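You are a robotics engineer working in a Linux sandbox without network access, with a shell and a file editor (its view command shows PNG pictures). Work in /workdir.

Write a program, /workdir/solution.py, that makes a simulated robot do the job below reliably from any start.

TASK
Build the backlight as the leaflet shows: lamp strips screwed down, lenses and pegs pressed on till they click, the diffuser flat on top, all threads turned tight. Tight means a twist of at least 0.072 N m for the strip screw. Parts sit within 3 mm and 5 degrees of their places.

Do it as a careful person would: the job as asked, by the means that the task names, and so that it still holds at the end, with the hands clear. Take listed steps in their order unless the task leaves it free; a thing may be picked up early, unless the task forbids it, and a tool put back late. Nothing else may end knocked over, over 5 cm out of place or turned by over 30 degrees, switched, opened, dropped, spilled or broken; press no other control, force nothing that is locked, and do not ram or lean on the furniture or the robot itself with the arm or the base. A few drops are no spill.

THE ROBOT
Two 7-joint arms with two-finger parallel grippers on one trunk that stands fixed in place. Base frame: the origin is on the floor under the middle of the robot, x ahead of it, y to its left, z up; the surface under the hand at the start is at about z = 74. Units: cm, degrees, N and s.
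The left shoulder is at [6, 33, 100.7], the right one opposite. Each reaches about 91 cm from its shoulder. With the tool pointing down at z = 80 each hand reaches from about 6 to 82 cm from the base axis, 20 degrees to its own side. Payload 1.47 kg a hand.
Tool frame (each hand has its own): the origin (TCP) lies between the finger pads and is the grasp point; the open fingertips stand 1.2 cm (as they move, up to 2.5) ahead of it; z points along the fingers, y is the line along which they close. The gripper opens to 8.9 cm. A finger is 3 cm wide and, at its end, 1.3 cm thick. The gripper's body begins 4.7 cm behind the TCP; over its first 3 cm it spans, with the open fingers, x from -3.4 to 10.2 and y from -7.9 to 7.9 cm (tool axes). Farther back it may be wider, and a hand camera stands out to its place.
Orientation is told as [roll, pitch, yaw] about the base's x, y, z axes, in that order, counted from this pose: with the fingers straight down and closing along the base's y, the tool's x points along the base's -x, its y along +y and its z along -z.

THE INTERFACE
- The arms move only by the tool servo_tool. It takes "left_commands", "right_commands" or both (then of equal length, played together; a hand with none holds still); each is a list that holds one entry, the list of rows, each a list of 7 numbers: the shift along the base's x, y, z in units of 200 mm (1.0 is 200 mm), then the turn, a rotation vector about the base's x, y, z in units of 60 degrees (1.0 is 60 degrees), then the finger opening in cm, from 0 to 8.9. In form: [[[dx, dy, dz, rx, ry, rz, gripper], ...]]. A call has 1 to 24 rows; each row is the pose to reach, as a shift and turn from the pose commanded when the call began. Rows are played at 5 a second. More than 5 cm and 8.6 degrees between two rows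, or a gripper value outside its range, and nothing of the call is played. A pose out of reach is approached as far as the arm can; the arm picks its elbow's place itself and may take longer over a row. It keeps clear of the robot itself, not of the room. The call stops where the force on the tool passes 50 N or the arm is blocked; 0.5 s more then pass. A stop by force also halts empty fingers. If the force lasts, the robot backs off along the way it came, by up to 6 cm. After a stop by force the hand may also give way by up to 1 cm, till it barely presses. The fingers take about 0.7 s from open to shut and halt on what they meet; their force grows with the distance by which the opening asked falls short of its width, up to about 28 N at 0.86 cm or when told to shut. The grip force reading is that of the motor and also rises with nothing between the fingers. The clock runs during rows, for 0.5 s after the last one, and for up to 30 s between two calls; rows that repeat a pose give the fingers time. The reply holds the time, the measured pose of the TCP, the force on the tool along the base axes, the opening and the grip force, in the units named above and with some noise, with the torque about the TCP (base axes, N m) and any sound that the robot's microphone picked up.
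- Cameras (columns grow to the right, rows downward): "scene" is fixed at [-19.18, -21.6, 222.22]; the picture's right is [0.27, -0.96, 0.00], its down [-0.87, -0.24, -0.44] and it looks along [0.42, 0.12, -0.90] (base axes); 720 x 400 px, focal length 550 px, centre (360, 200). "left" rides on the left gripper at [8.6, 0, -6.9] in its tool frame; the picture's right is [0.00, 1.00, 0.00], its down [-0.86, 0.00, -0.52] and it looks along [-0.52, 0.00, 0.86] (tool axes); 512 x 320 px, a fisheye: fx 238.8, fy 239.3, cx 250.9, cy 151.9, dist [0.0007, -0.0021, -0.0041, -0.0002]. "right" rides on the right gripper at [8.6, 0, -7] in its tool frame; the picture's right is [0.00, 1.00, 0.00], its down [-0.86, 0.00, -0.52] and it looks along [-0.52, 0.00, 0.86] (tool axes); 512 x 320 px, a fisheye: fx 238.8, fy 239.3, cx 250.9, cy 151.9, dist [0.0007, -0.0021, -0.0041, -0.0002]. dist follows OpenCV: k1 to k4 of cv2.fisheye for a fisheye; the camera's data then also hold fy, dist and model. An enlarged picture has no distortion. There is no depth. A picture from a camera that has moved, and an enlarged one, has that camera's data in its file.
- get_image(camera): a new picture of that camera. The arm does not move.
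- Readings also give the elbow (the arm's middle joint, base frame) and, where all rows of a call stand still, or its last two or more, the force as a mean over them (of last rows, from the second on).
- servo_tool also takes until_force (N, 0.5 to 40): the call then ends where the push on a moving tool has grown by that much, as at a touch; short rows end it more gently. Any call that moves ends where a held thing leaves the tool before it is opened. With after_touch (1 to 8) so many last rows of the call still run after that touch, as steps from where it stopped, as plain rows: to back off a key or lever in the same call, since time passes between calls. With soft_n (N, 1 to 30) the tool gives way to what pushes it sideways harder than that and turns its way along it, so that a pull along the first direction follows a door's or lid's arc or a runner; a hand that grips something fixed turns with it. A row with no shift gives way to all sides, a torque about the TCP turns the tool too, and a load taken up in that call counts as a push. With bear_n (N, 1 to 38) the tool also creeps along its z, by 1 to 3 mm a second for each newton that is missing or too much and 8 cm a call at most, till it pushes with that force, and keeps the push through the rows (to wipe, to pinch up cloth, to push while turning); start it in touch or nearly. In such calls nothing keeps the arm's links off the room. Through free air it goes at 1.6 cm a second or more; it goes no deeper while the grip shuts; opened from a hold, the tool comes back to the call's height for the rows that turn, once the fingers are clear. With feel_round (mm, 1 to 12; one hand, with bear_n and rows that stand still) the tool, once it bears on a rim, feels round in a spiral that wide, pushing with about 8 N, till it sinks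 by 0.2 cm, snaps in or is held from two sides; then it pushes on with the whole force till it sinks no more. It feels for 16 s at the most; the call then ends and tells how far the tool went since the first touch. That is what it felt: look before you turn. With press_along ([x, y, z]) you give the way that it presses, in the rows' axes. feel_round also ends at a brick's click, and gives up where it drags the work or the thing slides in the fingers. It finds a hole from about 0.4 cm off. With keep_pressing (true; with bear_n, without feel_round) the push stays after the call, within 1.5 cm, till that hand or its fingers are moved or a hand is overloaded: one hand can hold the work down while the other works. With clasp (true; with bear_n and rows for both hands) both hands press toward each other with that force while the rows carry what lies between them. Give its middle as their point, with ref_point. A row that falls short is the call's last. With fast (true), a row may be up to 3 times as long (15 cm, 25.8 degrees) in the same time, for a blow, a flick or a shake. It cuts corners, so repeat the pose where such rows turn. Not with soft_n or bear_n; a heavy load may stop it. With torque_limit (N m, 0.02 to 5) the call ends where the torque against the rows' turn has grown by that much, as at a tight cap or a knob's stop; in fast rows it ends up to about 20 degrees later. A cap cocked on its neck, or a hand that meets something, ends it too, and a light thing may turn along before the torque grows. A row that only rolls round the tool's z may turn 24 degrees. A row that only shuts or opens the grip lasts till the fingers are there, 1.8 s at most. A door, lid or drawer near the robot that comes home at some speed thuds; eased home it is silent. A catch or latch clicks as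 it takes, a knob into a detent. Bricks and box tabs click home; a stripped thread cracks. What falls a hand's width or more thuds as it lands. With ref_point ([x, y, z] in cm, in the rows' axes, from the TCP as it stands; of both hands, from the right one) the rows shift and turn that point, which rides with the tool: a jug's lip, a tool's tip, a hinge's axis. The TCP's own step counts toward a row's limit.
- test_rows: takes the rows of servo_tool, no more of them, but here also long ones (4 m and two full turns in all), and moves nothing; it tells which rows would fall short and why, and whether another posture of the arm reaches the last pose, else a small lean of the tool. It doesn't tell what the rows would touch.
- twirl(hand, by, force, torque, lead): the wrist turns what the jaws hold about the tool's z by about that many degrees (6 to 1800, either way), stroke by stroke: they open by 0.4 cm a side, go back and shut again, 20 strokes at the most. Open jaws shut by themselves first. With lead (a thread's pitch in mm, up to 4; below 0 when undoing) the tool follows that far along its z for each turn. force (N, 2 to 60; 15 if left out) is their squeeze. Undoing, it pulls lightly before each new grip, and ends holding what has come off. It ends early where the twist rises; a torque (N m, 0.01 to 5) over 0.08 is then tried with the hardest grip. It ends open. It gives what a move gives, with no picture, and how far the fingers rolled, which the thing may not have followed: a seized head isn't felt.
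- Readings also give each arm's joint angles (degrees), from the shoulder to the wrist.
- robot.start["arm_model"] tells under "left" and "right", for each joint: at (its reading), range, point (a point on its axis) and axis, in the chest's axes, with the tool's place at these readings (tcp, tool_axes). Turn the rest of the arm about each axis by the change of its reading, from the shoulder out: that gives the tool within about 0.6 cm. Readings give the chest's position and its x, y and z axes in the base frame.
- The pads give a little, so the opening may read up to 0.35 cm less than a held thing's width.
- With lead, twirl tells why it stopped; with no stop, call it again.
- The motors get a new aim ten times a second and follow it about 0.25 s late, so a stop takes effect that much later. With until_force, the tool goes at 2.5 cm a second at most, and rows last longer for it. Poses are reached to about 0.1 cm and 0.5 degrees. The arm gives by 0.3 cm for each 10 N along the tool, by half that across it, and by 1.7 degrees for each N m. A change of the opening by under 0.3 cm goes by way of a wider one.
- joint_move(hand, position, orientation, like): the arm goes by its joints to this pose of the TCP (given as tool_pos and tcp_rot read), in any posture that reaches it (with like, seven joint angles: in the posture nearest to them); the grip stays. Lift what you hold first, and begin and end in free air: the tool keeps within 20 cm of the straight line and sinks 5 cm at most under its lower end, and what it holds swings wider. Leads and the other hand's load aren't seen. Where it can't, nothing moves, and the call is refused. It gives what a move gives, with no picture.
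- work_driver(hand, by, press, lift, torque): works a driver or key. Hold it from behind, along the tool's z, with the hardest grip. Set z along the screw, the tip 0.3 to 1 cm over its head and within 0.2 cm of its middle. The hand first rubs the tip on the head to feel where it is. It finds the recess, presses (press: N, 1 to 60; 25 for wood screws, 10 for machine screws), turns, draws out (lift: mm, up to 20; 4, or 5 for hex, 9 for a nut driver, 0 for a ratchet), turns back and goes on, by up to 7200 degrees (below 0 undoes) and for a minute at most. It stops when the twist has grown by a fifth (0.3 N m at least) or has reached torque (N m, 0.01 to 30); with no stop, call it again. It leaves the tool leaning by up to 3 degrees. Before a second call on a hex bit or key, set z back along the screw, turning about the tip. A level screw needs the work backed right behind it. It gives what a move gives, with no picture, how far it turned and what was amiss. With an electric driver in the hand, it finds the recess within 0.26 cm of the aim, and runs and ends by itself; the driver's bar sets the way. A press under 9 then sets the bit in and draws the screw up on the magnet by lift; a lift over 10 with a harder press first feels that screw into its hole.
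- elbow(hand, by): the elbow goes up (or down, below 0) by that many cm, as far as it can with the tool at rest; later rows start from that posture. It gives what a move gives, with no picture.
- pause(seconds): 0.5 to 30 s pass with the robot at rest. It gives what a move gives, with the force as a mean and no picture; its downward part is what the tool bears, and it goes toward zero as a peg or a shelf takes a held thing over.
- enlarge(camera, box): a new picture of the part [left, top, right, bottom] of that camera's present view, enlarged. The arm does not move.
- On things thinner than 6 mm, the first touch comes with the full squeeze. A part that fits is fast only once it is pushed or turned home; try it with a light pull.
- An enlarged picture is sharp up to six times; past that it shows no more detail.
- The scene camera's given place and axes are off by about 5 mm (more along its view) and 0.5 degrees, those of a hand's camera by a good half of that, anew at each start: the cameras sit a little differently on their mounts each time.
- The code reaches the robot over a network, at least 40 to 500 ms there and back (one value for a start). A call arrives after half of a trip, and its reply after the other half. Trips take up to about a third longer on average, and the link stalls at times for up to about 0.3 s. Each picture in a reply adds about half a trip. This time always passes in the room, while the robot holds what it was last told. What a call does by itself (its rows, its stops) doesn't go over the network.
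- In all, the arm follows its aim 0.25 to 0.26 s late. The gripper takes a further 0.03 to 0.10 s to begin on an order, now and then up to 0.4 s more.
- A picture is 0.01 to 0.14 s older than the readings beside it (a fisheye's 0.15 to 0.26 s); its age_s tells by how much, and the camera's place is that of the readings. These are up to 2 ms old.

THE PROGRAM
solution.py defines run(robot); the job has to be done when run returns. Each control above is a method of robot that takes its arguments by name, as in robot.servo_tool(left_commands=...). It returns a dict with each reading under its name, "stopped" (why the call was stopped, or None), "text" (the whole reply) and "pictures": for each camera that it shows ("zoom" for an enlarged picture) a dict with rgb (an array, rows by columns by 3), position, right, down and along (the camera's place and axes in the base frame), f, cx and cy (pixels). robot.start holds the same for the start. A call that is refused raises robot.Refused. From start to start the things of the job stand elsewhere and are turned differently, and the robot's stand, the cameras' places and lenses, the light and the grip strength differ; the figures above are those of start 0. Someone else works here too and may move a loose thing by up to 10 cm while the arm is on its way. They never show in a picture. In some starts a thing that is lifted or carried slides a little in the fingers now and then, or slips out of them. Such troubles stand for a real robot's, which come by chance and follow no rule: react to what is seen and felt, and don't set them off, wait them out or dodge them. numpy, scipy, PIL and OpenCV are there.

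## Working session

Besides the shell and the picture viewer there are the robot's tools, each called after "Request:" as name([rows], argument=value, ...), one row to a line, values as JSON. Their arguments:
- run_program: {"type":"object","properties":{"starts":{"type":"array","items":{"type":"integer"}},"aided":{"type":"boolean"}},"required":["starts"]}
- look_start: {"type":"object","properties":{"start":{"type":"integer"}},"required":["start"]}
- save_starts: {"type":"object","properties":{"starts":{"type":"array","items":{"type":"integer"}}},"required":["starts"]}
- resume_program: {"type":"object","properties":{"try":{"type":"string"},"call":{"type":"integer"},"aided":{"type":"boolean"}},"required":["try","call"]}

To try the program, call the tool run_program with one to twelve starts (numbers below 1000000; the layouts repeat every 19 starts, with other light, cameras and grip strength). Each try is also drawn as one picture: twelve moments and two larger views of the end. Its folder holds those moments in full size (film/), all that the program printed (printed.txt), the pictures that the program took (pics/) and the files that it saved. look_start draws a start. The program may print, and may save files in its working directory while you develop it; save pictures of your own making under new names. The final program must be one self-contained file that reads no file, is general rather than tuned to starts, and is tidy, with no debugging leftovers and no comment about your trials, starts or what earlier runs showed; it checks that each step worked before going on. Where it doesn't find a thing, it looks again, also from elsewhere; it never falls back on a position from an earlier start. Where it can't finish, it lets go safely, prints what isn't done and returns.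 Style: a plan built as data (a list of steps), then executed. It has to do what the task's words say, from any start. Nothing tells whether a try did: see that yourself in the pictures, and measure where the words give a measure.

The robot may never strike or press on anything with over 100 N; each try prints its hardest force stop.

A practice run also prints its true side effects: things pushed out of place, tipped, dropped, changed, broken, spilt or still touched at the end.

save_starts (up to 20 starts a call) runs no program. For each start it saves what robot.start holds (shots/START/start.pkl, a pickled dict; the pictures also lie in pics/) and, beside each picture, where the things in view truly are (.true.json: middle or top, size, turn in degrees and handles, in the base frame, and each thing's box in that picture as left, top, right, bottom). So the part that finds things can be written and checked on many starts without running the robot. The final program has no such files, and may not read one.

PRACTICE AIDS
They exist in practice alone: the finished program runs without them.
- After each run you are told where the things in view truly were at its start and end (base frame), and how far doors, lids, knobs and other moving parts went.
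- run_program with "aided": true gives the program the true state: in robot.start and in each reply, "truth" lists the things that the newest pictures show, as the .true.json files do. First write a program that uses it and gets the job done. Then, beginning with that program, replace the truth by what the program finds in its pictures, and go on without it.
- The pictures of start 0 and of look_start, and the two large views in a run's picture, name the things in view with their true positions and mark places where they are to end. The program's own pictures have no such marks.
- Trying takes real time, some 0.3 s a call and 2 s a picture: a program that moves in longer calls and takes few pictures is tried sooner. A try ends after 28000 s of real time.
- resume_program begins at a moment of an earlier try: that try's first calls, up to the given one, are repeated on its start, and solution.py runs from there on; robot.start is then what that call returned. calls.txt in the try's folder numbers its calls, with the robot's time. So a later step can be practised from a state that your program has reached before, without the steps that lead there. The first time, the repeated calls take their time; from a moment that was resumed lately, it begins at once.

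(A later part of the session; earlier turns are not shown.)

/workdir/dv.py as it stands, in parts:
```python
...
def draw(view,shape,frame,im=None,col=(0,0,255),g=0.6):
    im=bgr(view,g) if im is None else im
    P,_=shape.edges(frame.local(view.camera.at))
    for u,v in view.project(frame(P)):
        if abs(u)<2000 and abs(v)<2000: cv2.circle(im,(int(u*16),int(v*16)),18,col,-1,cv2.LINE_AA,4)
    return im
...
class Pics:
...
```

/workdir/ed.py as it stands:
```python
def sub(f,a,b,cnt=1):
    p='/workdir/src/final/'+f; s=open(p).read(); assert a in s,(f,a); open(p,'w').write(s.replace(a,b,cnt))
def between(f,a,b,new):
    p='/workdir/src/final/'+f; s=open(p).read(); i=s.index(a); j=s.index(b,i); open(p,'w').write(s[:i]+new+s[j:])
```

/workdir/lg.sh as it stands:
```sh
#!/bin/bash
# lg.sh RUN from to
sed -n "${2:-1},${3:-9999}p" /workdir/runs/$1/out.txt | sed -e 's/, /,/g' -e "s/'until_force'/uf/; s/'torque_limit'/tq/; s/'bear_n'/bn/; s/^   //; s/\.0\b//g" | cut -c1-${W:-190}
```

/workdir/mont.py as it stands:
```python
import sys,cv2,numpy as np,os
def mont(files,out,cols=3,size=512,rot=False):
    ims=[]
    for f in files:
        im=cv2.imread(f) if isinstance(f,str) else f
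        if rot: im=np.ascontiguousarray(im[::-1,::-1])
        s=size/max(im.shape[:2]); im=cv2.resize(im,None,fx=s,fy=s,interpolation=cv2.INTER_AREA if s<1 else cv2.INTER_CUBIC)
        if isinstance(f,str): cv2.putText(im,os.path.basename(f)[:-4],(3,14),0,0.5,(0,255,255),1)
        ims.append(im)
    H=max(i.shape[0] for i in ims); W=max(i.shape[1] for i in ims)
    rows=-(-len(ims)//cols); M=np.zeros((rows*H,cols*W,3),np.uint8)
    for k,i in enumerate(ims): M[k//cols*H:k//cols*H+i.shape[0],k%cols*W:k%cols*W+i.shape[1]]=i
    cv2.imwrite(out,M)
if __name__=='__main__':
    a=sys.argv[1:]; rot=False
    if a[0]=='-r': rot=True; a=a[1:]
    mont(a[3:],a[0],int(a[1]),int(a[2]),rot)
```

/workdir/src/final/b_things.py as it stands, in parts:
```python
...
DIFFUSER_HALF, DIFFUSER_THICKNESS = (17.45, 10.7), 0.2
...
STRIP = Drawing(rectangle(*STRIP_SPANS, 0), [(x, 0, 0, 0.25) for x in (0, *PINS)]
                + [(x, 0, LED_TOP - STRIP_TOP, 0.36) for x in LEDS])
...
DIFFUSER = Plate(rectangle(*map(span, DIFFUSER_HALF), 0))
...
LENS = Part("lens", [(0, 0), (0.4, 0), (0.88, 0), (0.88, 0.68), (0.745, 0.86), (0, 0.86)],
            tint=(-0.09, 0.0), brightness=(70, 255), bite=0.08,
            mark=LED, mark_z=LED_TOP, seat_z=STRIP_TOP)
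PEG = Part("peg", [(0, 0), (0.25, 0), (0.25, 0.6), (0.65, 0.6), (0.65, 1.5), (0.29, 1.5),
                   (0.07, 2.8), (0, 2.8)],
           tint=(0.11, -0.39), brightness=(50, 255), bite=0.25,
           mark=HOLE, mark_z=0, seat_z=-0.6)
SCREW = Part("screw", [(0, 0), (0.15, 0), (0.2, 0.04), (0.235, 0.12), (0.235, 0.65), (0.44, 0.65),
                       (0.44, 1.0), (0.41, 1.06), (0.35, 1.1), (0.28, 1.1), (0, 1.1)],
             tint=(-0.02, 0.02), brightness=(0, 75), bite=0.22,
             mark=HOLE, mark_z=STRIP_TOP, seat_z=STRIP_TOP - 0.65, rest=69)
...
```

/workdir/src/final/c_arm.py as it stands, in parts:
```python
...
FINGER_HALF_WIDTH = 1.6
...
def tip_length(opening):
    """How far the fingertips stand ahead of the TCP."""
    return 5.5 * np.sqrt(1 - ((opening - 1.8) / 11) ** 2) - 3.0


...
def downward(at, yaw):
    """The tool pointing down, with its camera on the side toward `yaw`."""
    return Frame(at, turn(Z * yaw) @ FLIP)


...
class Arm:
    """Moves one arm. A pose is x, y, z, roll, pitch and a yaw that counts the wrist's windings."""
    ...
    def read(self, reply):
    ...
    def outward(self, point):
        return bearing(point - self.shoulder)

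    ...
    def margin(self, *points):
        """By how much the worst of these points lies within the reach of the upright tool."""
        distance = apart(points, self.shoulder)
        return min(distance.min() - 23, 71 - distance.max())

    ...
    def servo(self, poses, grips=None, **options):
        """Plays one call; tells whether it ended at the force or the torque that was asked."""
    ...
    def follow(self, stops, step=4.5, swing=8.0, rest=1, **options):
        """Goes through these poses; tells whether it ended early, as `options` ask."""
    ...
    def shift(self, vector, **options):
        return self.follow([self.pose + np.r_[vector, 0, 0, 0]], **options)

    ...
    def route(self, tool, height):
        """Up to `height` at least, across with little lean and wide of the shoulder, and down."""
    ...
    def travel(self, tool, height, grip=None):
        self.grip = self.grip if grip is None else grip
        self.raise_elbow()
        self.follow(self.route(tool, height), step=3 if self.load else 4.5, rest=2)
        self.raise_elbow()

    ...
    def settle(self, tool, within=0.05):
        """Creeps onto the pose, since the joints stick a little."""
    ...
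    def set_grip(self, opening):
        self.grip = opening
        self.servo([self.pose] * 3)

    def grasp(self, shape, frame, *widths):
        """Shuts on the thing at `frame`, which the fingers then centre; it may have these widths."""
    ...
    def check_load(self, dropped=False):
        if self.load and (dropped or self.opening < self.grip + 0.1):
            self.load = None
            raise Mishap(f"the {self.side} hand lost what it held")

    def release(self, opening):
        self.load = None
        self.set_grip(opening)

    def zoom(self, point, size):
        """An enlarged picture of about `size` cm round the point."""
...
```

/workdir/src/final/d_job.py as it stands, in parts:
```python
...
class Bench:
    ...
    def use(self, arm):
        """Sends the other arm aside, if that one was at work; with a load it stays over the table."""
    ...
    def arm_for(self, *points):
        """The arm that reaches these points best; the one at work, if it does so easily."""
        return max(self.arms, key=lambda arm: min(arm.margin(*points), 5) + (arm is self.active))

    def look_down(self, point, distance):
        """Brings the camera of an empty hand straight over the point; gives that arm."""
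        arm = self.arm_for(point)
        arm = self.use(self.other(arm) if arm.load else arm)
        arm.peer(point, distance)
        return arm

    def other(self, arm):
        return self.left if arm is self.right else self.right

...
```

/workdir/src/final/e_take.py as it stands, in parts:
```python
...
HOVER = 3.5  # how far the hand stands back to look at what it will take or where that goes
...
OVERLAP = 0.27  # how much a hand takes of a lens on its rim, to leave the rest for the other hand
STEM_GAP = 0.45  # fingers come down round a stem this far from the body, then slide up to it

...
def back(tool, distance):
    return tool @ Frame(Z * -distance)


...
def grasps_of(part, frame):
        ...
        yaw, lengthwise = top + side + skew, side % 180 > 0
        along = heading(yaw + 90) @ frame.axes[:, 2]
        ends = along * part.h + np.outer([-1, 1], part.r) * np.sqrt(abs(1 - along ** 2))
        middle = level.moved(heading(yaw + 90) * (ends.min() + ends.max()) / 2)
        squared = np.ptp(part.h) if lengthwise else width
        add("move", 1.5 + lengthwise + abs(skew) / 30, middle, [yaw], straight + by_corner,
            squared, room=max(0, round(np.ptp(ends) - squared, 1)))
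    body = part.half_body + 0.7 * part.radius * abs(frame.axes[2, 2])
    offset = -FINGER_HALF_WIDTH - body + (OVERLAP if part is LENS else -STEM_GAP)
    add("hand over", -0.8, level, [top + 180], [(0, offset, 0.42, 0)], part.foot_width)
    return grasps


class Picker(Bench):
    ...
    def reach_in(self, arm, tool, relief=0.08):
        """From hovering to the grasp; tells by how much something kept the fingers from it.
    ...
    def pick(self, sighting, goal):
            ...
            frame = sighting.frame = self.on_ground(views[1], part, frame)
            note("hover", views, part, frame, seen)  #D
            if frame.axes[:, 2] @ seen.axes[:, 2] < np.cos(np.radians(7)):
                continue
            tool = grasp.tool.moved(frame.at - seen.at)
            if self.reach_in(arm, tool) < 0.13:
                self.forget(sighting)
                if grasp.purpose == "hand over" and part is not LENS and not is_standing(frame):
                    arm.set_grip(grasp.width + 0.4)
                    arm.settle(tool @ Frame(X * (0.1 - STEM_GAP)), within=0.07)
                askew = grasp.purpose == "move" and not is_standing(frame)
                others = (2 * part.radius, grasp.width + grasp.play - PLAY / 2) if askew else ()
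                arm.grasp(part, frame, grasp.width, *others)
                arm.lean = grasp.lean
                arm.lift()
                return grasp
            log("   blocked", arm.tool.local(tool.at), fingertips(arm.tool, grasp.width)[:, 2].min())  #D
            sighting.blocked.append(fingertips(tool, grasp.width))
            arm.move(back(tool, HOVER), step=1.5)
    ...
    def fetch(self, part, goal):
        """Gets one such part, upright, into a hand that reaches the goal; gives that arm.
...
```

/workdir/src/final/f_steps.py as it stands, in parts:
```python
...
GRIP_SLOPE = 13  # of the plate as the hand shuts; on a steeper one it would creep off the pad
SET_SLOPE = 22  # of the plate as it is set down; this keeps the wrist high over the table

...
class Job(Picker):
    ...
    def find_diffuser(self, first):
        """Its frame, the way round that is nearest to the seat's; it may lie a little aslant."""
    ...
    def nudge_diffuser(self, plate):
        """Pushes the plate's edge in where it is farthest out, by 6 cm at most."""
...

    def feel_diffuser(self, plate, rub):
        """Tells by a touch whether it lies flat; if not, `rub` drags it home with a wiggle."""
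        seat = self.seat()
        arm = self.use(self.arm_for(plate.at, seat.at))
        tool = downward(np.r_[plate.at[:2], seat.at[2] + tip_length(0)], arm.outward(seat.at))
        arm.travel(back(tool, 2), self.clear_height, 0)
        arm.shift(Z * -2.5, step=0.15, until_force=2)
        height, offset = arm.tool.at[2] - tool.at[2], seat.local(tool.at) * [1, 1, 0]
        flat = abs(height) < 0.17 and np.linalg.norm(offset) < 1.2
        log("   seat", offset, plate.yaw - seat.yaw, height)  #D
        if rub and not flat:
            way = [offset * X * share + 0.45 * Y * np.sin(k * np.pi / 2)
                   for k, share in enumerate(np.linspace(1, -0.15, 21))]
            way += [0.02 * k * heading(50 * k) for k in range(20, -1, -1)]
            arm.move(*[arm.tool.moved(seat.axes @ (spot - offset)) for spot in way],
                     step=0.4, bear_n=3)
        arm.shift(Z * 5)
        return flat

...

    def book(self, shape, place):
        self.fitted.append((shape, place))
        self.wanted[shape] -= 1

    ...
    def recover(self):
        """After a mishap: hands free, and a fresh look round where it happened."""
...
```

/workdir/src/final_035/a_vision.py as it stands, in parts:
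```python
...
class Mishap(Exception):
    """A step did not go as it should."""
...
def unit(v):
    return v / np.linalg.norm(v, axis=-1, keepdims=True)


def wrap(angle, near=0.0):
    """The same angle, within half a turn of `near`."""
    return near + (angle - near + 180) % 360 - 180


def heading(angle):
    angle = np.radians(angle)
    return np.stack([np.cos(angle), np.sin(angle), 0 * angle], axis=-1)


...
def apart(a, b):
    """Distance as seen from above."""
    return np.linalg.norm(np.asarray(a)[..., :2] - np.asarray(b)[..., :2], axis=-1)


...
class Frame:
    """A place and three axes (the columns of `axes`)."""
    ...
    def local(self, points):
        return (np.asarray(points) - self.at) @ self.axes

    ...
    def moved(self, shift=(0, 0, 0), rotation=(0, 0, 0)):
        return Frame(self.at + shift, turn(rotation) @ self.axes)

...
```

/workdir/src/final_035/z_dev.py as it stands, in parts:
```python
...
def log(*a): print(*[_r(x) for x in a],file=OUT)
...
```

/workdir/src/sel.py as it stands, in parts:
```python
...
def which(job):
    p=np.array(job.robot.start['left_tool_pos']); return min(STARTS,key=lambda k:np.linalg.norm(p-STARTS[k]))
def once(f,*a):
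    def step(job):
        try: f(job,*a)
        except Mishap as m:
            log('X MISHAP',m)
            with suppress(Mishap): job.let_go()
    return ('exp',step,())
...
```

```bash
cd /workdir; grep -n "==\|!!" runs/037_start18/out.txt | head -30; L=$(grep -n "start a screw" runs/037_start18/out.txt | head -1 | cut -d: -f1); W=200 ./lg.sh 037_start18 $L $((L+90))
```

```text
1:== find the pan and set the cameras right ()
11:== lay a lamp strip on its pins (4.5,)
51:== lay a lamp strip on its pins (-4.5,)
75:== start a screw by hand (4.5,)
121:!! MISHAP start a screw by hand the left hand lost what it held 
127:== start a screw by hand (4.5,)
156:!! MISHAP start a screw by hand the fingers did not shut on the thing as they should 
161:== start a screw by hand (4.5,)
174:!! MISHAP start a screw by hand the fingers did not shut on the thing as they should 
179:== start a screw by hand (4.5,)
191:!! MISHAP start a screw by hand the fingers did not shut on the thing as they should 
== start a screw by hand (4.5,)
scan screw [48] [0.8] [61.13,-0.46,74.86] y0 t0 TRUE [61.2,-0.5] [74,75.1] -42 0
  seen screw 0.80*
 true [(61.2,-0.5,74,0),(63.7,8.3,73.6,69)]
  seen lens 
 true [(59,8.9,74,0),(27.7,20.7,74,0),(56.9,3.5,74,0),(31.1,22.4,74.4,0),(28.2,8.1,74,0),(33.7,39.5,74,0),(60.2,13.1,74,0),(28.4,1.8,74,0)]
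  seen peg 
 true [(62,22.8,74,0),(58.3,-4.3,74,0),(63.2,16.4,74,0),(62.3,34.6,74,0)]
elbow right [4.1,21,34.7,111.3,-35.9,40.4,60.2] [20.8,18.1,16.1,112.1,-26.2,37.3,54]
identify screw [66] [0.92] [61.11,-0.58,74.86] y0 t0 TRUE [61.2,-0.5] [74,75.1] -42 0
grasp right fit yaw 160 lean 0 at [0,0,2.28] play 0.8 cost 0.18 crowd 0 refused 0
sight screw [67] NONE
identify screw [68] NONE
scan screw [69] [0.8] [55.57,-1.83,74.5] y-168.8 t69 TRUE [55.9,-1.7] [73.6,75.1] 48 69
scan screw [72] [0.8] [63.43,8.2,74.5] y177.6 t69 TRUE [63.7,8.3] [73.6,75.1] 142 69
scan screw [72] [0.56] [75.14,4.38,74.5] y112 t69
elbow left [-12.2,29,51.1,106.1,-48.8,53.5,84.2] [5.1,22.2,29.7,107.4,-36.1,47.1,77]
identify screw [73] [0.79] [63.41,8.24,74.5] y179 t69 TRUE [63.7,8.3] [73.6,75.1] 142 69
grasp left move yaw 14.03 lean 0 at [1.2,-0,2.18] play 0.9 cost 2.61 crowd 0.24 refused 0
elbow left [5.1,22.2,29.7,107.4,-36.1,47.1,77] [5,22.2,29.8,107.4,-36.2,47.1,77.1]
sight screw [74] [0.64] [63.44,8.24,74.5] y179 t69 d [0.03,-0,0] TRUE [63.7,8.3] [73.6,75.1] 142 69
   fits [(69,0.72),(70,0.72),(111,0.31),(101,0.27)]
hover screw [73,74] [0.7,0.65] [63.45,8.24,74.5] y-179.7 t70 d [0.04,0,-0] TRUE [63.7,8.3] [73.6,75.1] 142 69
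> l {uf: 4} [62.21,8.05,78.19,0,-0.2,13.9] F [0.2,-0.3,0] w 1.74 
settled 1 [0,-0.02,-0.01,0,0.2,0.13]
> l {uf: 3} [62.35,7.91,76.8,0.1,0.3,13.9] F [-0.7,0.2,-0.4] w 1.74 
settled 2 [0.02,-0.05,-0.04,-0.1,-0.3,0.13]
grasp 0.96 [0.88,0.88,1.38] [1.22,0,2.21]
> l {uf: 4.5} [62.23,7.97,79.65,-0.2,0.1,14.2] F [-0.3,0.1,0.2] w 0.96 
> l {uf: 3} [41.99,4.93,78.74,0.1,-0.1,-74.9] F [0,0.5,-0.2] w 0.96 
> l {uf: 2} [41.99,4.89,77.58,0.1,-0.1,-74.9] F [0.5,-0.8,-0.5] w 0.96 STOP
elbow left [-29.9,-15.6,56,140.4,42,45.6,-87] [-15.7,-12,42.7,141.2,36.2,42.6,-82.9]
identify screw [75] [0.86] [42.29,3.7,75.38] y90.9 t69 TRUE [42.3,3.4] [74.5,76] 53 69
grasp left hand over yaw -89.11 lean 0 at [-2.34,-0,2.08] play 0.8 cost -0.09 crowd 0 refused 0
elbow left [-15.7,-12,42.7,141.2,36.2,42.6,-82.9] [-15.8,-12,42.7,141.2,36.3,42.6,-82.9]
sight screw [76] [0.59] [42.28,3.65,75.38] y90.9 t69 d [-0.01,-0.05,0] TRUE [42.3,3.4] [74.5,76] 53 69
   fits [(69,0.73),(75,0.75),(111,0.29),(66,0.34)]
hover screw [75,76] [0.69,0.66] [42.28,3.65,75.38] y90.6 t75 d [-0.01,-0.05,-0] TRUE [42.3,3.4] [74.5,76] 53 69
> l {uf: 4} [42.24,1.36,79.02,0,0.1,-88.9] F [0,-0.3,0.4] w 1.25 
settled 2 [0.01,-0.01,-0.05,0,-0.1,0.19]
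> l {uf: 3} [42.33,1.34,77.42,0,0.1,-89.3] F [0.1,0.1,-0.1] w 1.25 
settled 0 [-0.01,-0.03,0.04,0,-0.1,0.19]
settled 5 [-0.08,0.03,0,-0.1,-0.1,0.19]
grasp 0.39 [0.47] [-2.02,0,2.08]
> l {uf: 4.5} [42.29,1.6,80.49,0.1,0.1,-89.4] F [-0.3,0.4,-0.7] w 0.39 
> l {} [42.17,5.88,92.06,-0.1,45.2,90] F [0.6,-0.8,-0.7] w 0 STOP stopped in row 14 (left hand): the held thing left the tool; the commanded pose is now the measured one
!! MISHAP start a screw by hand the left hand lost what it held 
> l {uf: 5} [42.16,8,94.17,-0.1,45.2,90] F [0.1,0.7,-0.5] w 0 
locate PAN [77] [0.85] [42.18,-5.95,74.91] y-89.9 t0 TRUE [42.3,-6] [74,78] -90 0
sight PAN_MARKS [78] [0.8] [42.19,-5.98,74.91] y-90 t0 d [0.01,-0.03,0] TRUE [42.3,-6] [74,78] -90 0
scan screw [80] [0.55] [30.03,12.21,74.5] y-162.4 t69
scan screw [82] [0.66] [54.25,12.41,74.5] y97.9 t69
== start a screw by hand (4.5,)
identify screw [83] [0.43] [53.01,11.73,74.5] y98.5 t69
elbow left [-10.8,42.9,44.3,87,-40.2,45.4,22.6] [12.5,34.5,12.5,89.1,-10.7,38.3,6.2]
identify screw [84] NONE
identify screw [85] [0.33] [31.42,11.74,74.5] y88.3 t69
identify screw [86] [0.83] [55.6,-1.74,74.5] y-168.8 t69 TRUE [55.9,-1.7] [73.6,75.1] 48 69
grasp left move yaw -168.8 lean 0 at [0.6,0,2.18] play 0.8 cost 1.76 crowd 0 refused 0
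sight screw [87] [0.5] [55.56,-1.73,74.5] y-168.8 t69 d [-0.04,0,0] TRUE [55.9,-1.7] [73.6,75.1] 48 69
   fits [(69,0.66),(69,0.66),(111,0.34),(102,0.39)]
hover screw [86,87] [0.8,0.5] [55.57,-1.74,74.5] y-169.1 t69 d [-0.03,0,-0] TRUE [55.9,-1.7] [73.6,75.1] 48 69
> l {uf: 4} [56.15,-1.63,78.09,0,0,-169.1] F [0.2,-0.3,0.4] w 1.69 
settled 2 [-0,0.01,-0.05,0,0,-0.2]
> l {uf: 3} [56.16,-1.64,76.64,0,0,-168.6] F [0.6,-0.6,0.1] w 1.69 
settled 0 [-0,0.02,0.04,0,0,-0.2]
grasp 0.86 [0.88,0.88,1.28] [0.6,0,2.14]
> l {uf: 4.5} [56.07,-1.68,79.71,0,0.1,-168.6] F [0,0.2,-0.1] w 0.86 
> l {uf: 3} [42.17,3.13,78.72,0.1,0.2,90.1] F [-0.1,1.2,-0.2] w 0.86 
> l {uf: 2} [42.19,3.12,77.54,0.1,0.2,90.1] F [-0.3,-0.2,0.8] w 0.86 STOP
identify screw [88] [0.85] [42.12,3.6,75.38] y89.6 t69 TRUE [42.2,3.4] [74.5,76] -53 69
grasp left hand over yaw -90.4 lean 0 at [-2.34,0,2.08] play 0.8 cost 0.09 crowd 0 refused 0
sight screw [89] [0.59] [42.16,3.6,75.38] y89.6 t69 d [0.04,0.01,0] TRUE [42.2,3.4] [74.5,76] -53 69
   fits [(69,0.72),(76,0.7),(111,0.27),(99,0.3)]
hover screw [88,89] [0.83,0.59] [42.13,3.6,75.38] y90.5 t69 d [0.01,0.01,0] TRUE [42.2,3.4] [74.5,76] -53 69
> l {uf: 4} [42.06,1.24,78.91,0.1,-0.2,-90.4] F [0.2,0.9,-0.9] w 1.24 
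settled 3 [-0.01,-0.05,-0.01,-0.1,0.2,0]
> l {uf: 3} [42.11,1.22,77.42,0.1,-0.2,-90.4] F [-0.5,-0.6,-0.2] w 1.24 
settled 0 [0.01,0.05,0.04,-0.1,0.2,0]
settled 3 [0.02,-0.03,0.03,-0.1,0.2,0]
grasp 0.02 [0.47] [-1.96,-0,2.04]
!! MISHAP start a screw by hand the fingers did not shut on the thing as they should 
> l {uf: 5} [42.08,1.59,80.43,-0.2,0.1,-90.4] F [-0.3,-0.2,0.4] w 1.49 
locate PAN [90] [0.82] [42.3,-5.92,74.91] y-89.9 t0 TRUE [42.3,-6] [74,78] -90 0
sight PAN_MARKS [91] [0.82] [42.3,-5.93,74.91] y-90 t0 d [0,-0,0] TRUE [42.3,-6] [74,78] -90 0
scan screw [95] [0.73] [43.45,3.8,75.38] y50.4 t69 TRUE [43.3,3.5] [74.5,76] 14 69
== start a screw by hand (4.5,)
identify screw [96] [0.85] [43.43,3.75,75.38] y51.4 t69 TRUE [43.3,3.5] [74.5,76] 14 69
grasp left hand over yaw -128.62 lean 0 at [-2.34,0,2.08] play 0.8 cost -0.05 crowd 0 refused 0
sight screw [97] [0.66] [43.45,3.74,75.38] y51.4 t69 d [0.02,-0.02,0] TRUE [43.3,3.5] [74.5,76] 14 69
   fits [(69,0.74),(74,0.72),(111,0.34),(108,0.33)]
```

```bash
cd /workdir && for r in runs/03[2-7]_start*; do grep -H -B1 "grasp [0-9.]* \[\?0.47" $r/out.txt | grep -v "^--" | sed -e 's/runs.//; s/.out.txt//; s/, /,/g' | awk '{printf "%s | ", $0; if (NR%2==0) print ""}' | cut -c1-170; done; W=200 ./lg.sh 037_start18 165 200 | grep -v "fits\|> l"
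```

```text
033_start18-   settled 3 [0.01,-0.02,0.02,-0.2,0.0,-0.0] | 033_start18:   grasp 0.4 0.47 [-1.87,-0.0,2.06] | 
035_start18-   settled 3 [0.01,-0.0,-0.03,0.0,0.0,0.22] | 035_start18:   grasp 0.42 0.47 [-1.89,-0.0,2.11] | 
036_start18-   settled 2 [0.01,-0.0,0.05,-0.2,0.1,0.09] | 036_start18:   grasp 0.42 0.47 [-1.99,0.0,2.02] | 
037_start18-   settled 5 [-0.08,0.03,0.0,-0.1,-0.1,0.19] | 037_start18:   grasp 0.39 [0.47] [-2.02,0.0,2.08] | 
037_start18-   settled 3 [0.02,-0.03,0.03,-0.1,0.2,0.0] | 037_start18:   grasp 0.02 [0.47] [-1.96,-0.0,2.04] | 
037_start18-   > l {} [42.17,2.0,77.63,0.0,0.0,-128.2] F [-0.2,-0.3,1.2] w 0.0 STOP stopped in row 3 (left hand): the held thing left the tool; the commanded pose is now 
037_start18-   settled 3 [0.06,0.02,-0.02,-0.1,0.1,-0.01] | 037_start18:   grasp 0.02 [0.47] [-2.04,0.0,2.09] | 
hover screw [96,97] [0.58,0.61] [43.4,3.7,75.38] y51.4 t69 d [-0.04,-0.05,0] TRUE [43.3,3.5] [74.5,76] 14 69
settled 1 [0.01,0.04,0.01,-0.3,0.1,0.18]
settled 5 [0.02,-0.08,0.03,0.2,0,-0.32]
settled 5 [-0.06,0.01,0.03,0,0,0.08]
grasp 0 [0.47] [-1.95,0,2.05]
!! MISHAP start a screw by hand the fingers did not shut on the thing as they should 
locate PAN [98] [0.85] [42.33,-5.98,74.91] y-89.9 t0 TRUE [42.3,-6] [74,78] -90 0
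sight PAN_MARKS [99] [0.84] [42.33,-5.97,74.91] y-89.9 t0 d [0,0.01,0] TRUE [42.3,-6] [74,78] -90 0
scan screw [103] [0.75] [44.52,3.6,75.38] y-13.1 t69 TRUE [44.3,3.6] [74.5,76] 71 69
== start a screw by hand (4.5,)
identify screw [104] [0.88] [44.55,3.56,75.38] y-13.1 t69 TRUE [44.3,3.6] [74.5,76] 71 69
grasp left hand over yaw 166.89 lean 0 at [-2.34,0,2.08] play 0.8 cost -0.01 crowd 0 refused 0
sight screw [105] [0.53] [44.5,3.56,75.38] y-13.1 t69 d [-0.05,0,0] TRUE [44.3,3.6] [74.5,76] 71 69
hover screw [104,105] [0.74,0.52] [44.5,3.57,75.38] y-12.8 t69 d [-0.05,0.01,0] TRUE [44.3,3.6] [74.5,76] 71 69
settled 2 [0.01,-0.03,0.03,-0.1,0.1,-0.01]
settled 0 [-0.01,-0.02,0.01,0.4,-0.1,-0.01]
settled 3 [0.06,0.02,-0.02,-0.1,0.1,-0.01]
grasp 0.02 [0.47] [-2.04,0,2.09]
!! MISHAP start a screw by hand the fingers did not shut on the thing as they should 
locate PAN [106] [0.84] [42.31,-6,74.91] y-90 t0 TRUE [42.3,-6] [74,78] -90 0
sight PAN_MARKS [107] [0.82] [42.33,-6,74.91] y-90 t0 d [0.02,0.01,0] TRUE [42.3,-6] [74,78] -90 0
scan screw [110] [0.71] [44.59,2.39,75.38] y-77.8 t69 TRUE [44.5,2.7] [74.5,76] 140 69
```

```bash
cd /workdir && cat dv.py; ls runs/037_start18/ runs/037_start18/film
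```

```text
import sys,pickle,glob,time,os; sys.path.insert(0,'/workdir')
for _f in sorted(glob.glob('/workdir/src/final/[a-f]_*.py')): exec(compile(open(_f).read(),_f,'exec'))
from mont import mont
def log(*a): pass
def note(*a): pass
def bgr(view,g=0.6): return np.ascontiguousarray((255*(view.rgb/255)**g).astype(np.uint8)[...,::-1])
def draw(view,shape,frame,im=None,col=(0,0,255),g=0.6):
    im=bgr(view,g) if im is None else im
    P,_=shape.edges(frame.local(view.camera.at))
    for u,v in view.project(frame(P)):
        if abs(u)<2000 and abs(v)<2000: cv2.circle(im,(int(u*16),int(v*16)),18,col,-1,cv2.LINE_AA,4)
    return im
def loadall(f):
    out=[]
    if not os.path.exists(f): return out
    with open(f,'rb') as h:
        while True:
            try: out.append(pickle.load(h))
            except Exception: return out
def rundir(run): return glob.glob(f'/workdir/runs/{run}')[0] if '_' in run else run
class Pics:
    def __init__(s,run): s.d={p['id']:p for p in loadall(rundir(run)+'/pics.pkl')}; s.fits=loadall(rundir(run)+'/fits.pkl')
    def __getitem__(s,i):
        p=dict(s.d[i]); p['rgb']=cv2.imdecode(p['rgb'],1); return View(p,p['fix'] if np.ndim(p['fix']) else np.zeros(6))
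def shape_of(n): return Drawing(circles=[(*h,.25) for h in PAN_HOLES]) if n=='PAN_MARKS' else globals()[n.upper()]
runs/037_start18/:
calls.txt
film
film.png
fits.pkl
out.txt
pics
pics.pkl
printed.txt
solution.py
states.txt

runs/037_start18/film:
00_0s.png
01_31s.png
02_62s.png
03_105s.png
04_135s.png
05_174s.png
06_222s.png
07_278s.png
08_347s.png
09_452s.png
10_560s.png
11_662s.png
```

```bash
cd /workdir && python3 - <<'E'
from dv import *
P=Pics('037_start18')
ims=[]
for tag,n,ids,at,axes in P.fits:
    if tag=='hover' and ids[-1] in (76,89,97,105):
        for i in ids:
            v=P[i]; im=draw(v,SCREW,Frame(at,axes)); ims.append(cv2.resize(im,(400,400)))
cv2.imwrite('/tmp/a.png',np.vstack([np.hstack(ims[0::2]),np.hstack(ims[1::2])]))
E
```

```text
(no output)
```

View /tmp/a.png

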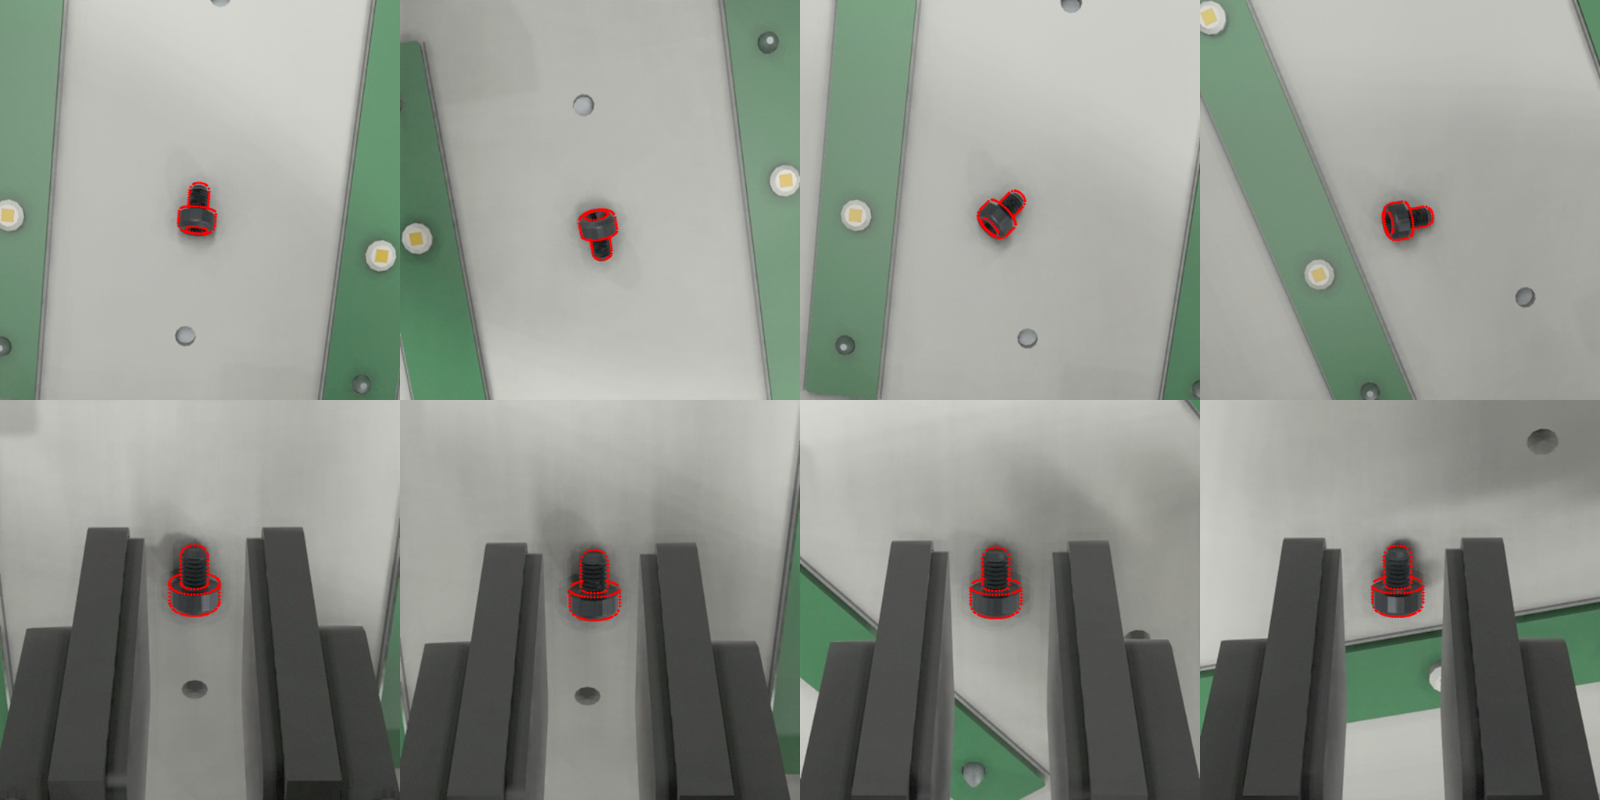

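```bash
cd /workdir && grep -h "nudged\|seat \|X plate" runs/037_start5/out.txt | head -12 | sed -e 's/, /,/g' | cut -c1-170; python3 - <<'E'
exec(open('ed.py').read())
f='e_take.py'
sub(f,'STEM_GAP = 0.45 ','STEM_GAP = 0.53 ')
sub(f,'(OVERLAP if part is LENS else -STEM_GAP)','(OVERLAP if part is LENS else 0.08 - STEM_GAP)')
sub(f,'''                    arm.set_grip(grasp.width + 0.4)
                    arm.settle(tool @ Frame(X * (0.1 - STEM_GAP)), within=0.07)
''','''                    arm.set_grip(grasp.width + 0.4)
                    arm.settle(tool @ Frame(X * -STEM_GAP))
''')
f='f_steps.py'
between(f,'    def feel_diffuser','    def book(','''    def clasp(self, middle, moves):
        """The hands press toward each other and shift and turn what is between them."""
        rows = [[x / 20, y / 20, z / 20, 0, 0, yaw / 60, CLASP_OPENING] for x, y, z, yaw in moves]
        reply = self.robot.servo_tool(
            left_commands=[rows], right_commands=[rows], bear_n=9, clasp=True,
            ref_point=(middle - self.right.tool.at).tolist())
        for arm in self.arms:
            arm.read(reply)
            arm.say("clasp")  #D

    def lift_diffuser_in(self, plate):
        """Takes the plate by its ends, between both hands, over the guides; tells if they reach."""
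        seat, tools = self.seat(), []
        for arm in self.arms:
            end = plate(X * arm.sign * (DIFFUSER_HALF[0] + FINGER_HALF_WIDTH + 0.6))
            end[2] = seat.at[2] - 0.6 + tip_length(CLASP_OPENING)
            tools.append(downward(end, wrap(2 * plate.yaw, 2 * arm.outward(end)) / 2))
        if min(arm.margin(tool.at) for arm, tool in zip(self.arms, tools)) < -3:
            return False
        self.active = None
        for arm, tool in zip(self.arms, tools):
            arm.travel(tool.moved(Z * HOVER), self.clear_height, CLASP_OPENING)
        free = all(self.reach_in(arm, tool, relief=0.03) < 0.55 for arm, tool in zip(self.arms, tools))
        if free:
            self.clasp(plate.at, np.zeros((8, 4)))
            middle = (self.left.tool.at + self.right.tool.at) / 2
            up, across = np.array([0, 0, 1.5, 0]), np.r_[(seat.at - middle)[:2], 0, seat.yaw - plate.yaw]
            self.clasp(middle, [*np.zeros((3, 4)), *np.linspace(0, up, 4)[1:],
                                *np.linspace(up, up + across, 15)[1:], up + across,
                                *np.linspace(up + across, across + up / 3, 4)[1:]])
        for arm in self.arms:
            arm.shift(unit((arm.tool.at - self.other(arm).tool.at) * [1, 1, 0]) * 0.5, until_force=4)
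        for arm in self.arms:
            arm.shift(Z * 5)
        return free

    def feel_diffuser(self, plate, rub):
        """Tells by a touch whether it lies flat; if not, `rub` drags it home with a wiggle."""
        seat = self.seat()
        arm = self.use(self.arm_for(plate.at, seat.at))
        tool = downward(np.r_[plate.at[:2], seat.at[2] + tip_length(0)], arm.outward(seat.at))
        arm.travel(back(tool, 2), self.clear_height, 0)
        arm.shift(Z * -2.5, step=0.15, until_force=2)
        height, offset = arm.tool.at[2] - tool.at[2], seat.local(tool.at) * [1, 1, 0]
        flat = abs(height) < 0.17 and np.linalg.norm(offset) < 1.2
        log("   seat", offset, plate.yaw - seat.yaw, height)  #D
        if rub and not flat:
            way = [offset * X * share + 0.45 * Y * np.sin(k * np.pi / 2)
                   for k, share in enumerate(np.linspace(1, -0.15, 21))]
            way += [0.02 * k * heading(50 * k) for k in range(20, -1, -1)]
            arm.move(*[arm.tool.moved(seat.axes @ (spot - offset)) for spot in way],
                     step=0.4, bear_n=3)
        arm.shift(Z * 5)
        return flat

    def seat_diffuser(self):
        """Looks and feels whether the plate lies flat between the guides; works it in till it does."""
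        plate, rub = self.seat(), False
        for _ in range(8):
            plate = self.find_diffuser(plate.at)
            near = apart(plate.at, self.pan.at) < 1.5 and abs(plate.yaw - self.seat().yaw) < 4
            rub = near and not rub
            if near and self.feel_diffuser(plate, rub):
                return
            if not rub and not self.lift_diffuser_in(plate):
                self.nudge_diffuser(plate)
        raise Mishap("it does not drop between the guides")

''')
sub(f,'''SET_SLOPE = 22 ''','''CLASP_OPENING = 2.0  # of the hands as they take the plate between them
SET_SLOPE = 22 ''')
E
cat > src/t15.py <<'E'
ATTEMPTS=5
DROP={5:4,6:5,7:6,8:8}
RNG=None
def plate_truth(job):
    at=job.pan([10,0,3]); v=job.look_down(at,40).zoom(at,60)
    log('X plate',v.picture['id'],job.pan.at,job.pan.yaw,[(t['centre'],t['yaw'],t['tilt'],t['foot_top_z']) for t in v.picture['truth'] if 'diffuser' in t['name'] and t['size'][0]>15])
def arm_drop(job,k):
    mv=Arm.move
    def move(s,*tools,**o):
        if len(tools)==10 and s.load is DIFFUSER:
            Arm.move=mv
            if k<0: raise Mishap('forced')
            mv(s,*tools[:k],**o); s.release(1.2); mv(s,back(s.tool,3.2),step=3); s.set_grip(0); s.load=DIFFUSER
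            s.check_load(True)
        return mv(s,*tools,**o)
    Arm.move=move
def fetch_drop(job,part,place,over_pan=False):
    goal=job.pan([*place,0]); arm=job.fetch(part,goal)
    log('X FETCHED',part.name,REC.t,arm.opening)
    tool=downward(goal+Z*7,arm.outward(goal)+RNG.uniform(-60,60))
    if over_pan: arm.travel(tool,job.clear_height)
    else:
        stops=arm.route(tool,job.clear_height); n=RNG.integers(1,len(stops)); arm.follow(stops[:n]+[stops[n-1]+RNG.uniform()*(stops[n]-stops[n-1])],step=3)
    w=arm.opening; arm.load=None; arm.grip=w+0.8
    arm.servo([arm.pose+np.r_[RNG.normal(size=2)*0.5,0,0,0,0]]*3)
    log('X DROPPED at',arm.pose)
    job.recover()
def dev_filter(job,plan):
    global RNG,ATTEMPTS
    k=which(job); RNG=np.random.default_rng(k)
    job.wanted.update({STRIP:0,SCREW:0,PEG:0,LENS:0})
    if k in DROP:
        ATTEMPTS=2
        arm_drop(job,DROP.get(k,-1))
        return [plan[0],plan[22],plan[23],once(plate_truth)]
    part,place=(SCREW,(0,4.5)) if k in (0,1,2,3,18) else (PEG,(4.5,0)) if k in (4,9) else (LENS,(3.6,4.5))
    job.wanted[part]=1
    ns=job.next_sighting
    def nearest(shape):
        S=[s for s in job.sightings if s.shape is shape and s.likeness>0.6 and s.frame.tilt>40]
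        return max(S,key=lambda s:s.likeness) if S else ns(shape)
    job.next_sighting=nearest
    return [plan[0]]+[('fetch+drop',fetch_drop,(part,place,i<2 and part is SCREW)) for i in range(7)]
E
./build.sh dev src/sel.py src/t15.py
```

```text
X plate 25 [39.32,-22.46,74.9] -89.85 [([44.2,-43.6,77.9],-159.0,3,[77.0,78.9])]
== seat the diffuser between the guides ()
   nudged [12.45,-10.7,0.0] 39.65 True [-3.93,0.07,1.65]
   nudged [12.45,-10.7,0.0] 30.73 True [-3.95,0.0,1.58]
   nudged [-17.45,-5.7,0.0] 20.65 True [-0.46,0.07,1.6]
   nudged [-17.45,-5.7,0.0] 17.96 True [1.48,0.01,1.68]
   nudged [-17.45,-5.7,0.0] 17.26 True [1.81,0.03,1.65]
   nudged [-17.45,-5.7,0.0] 17.03 True [0.35,-0.01,1.67]
   nudged [-17.45,-5.7,0.0] 15.13 True [0.04,0.09,1.68]
   nudged [-17.45,-5.7,0.0] 12.92 True [2.61,0.02,1.66]
   nudged [-17.45,-5.7,0.0] 12.92 True [2.38,-0.09,1.6]
   nudged [-17.45,-5.7,0.0] 12.89 True [1.9,0.07,1.55]
2111 solution.py
```

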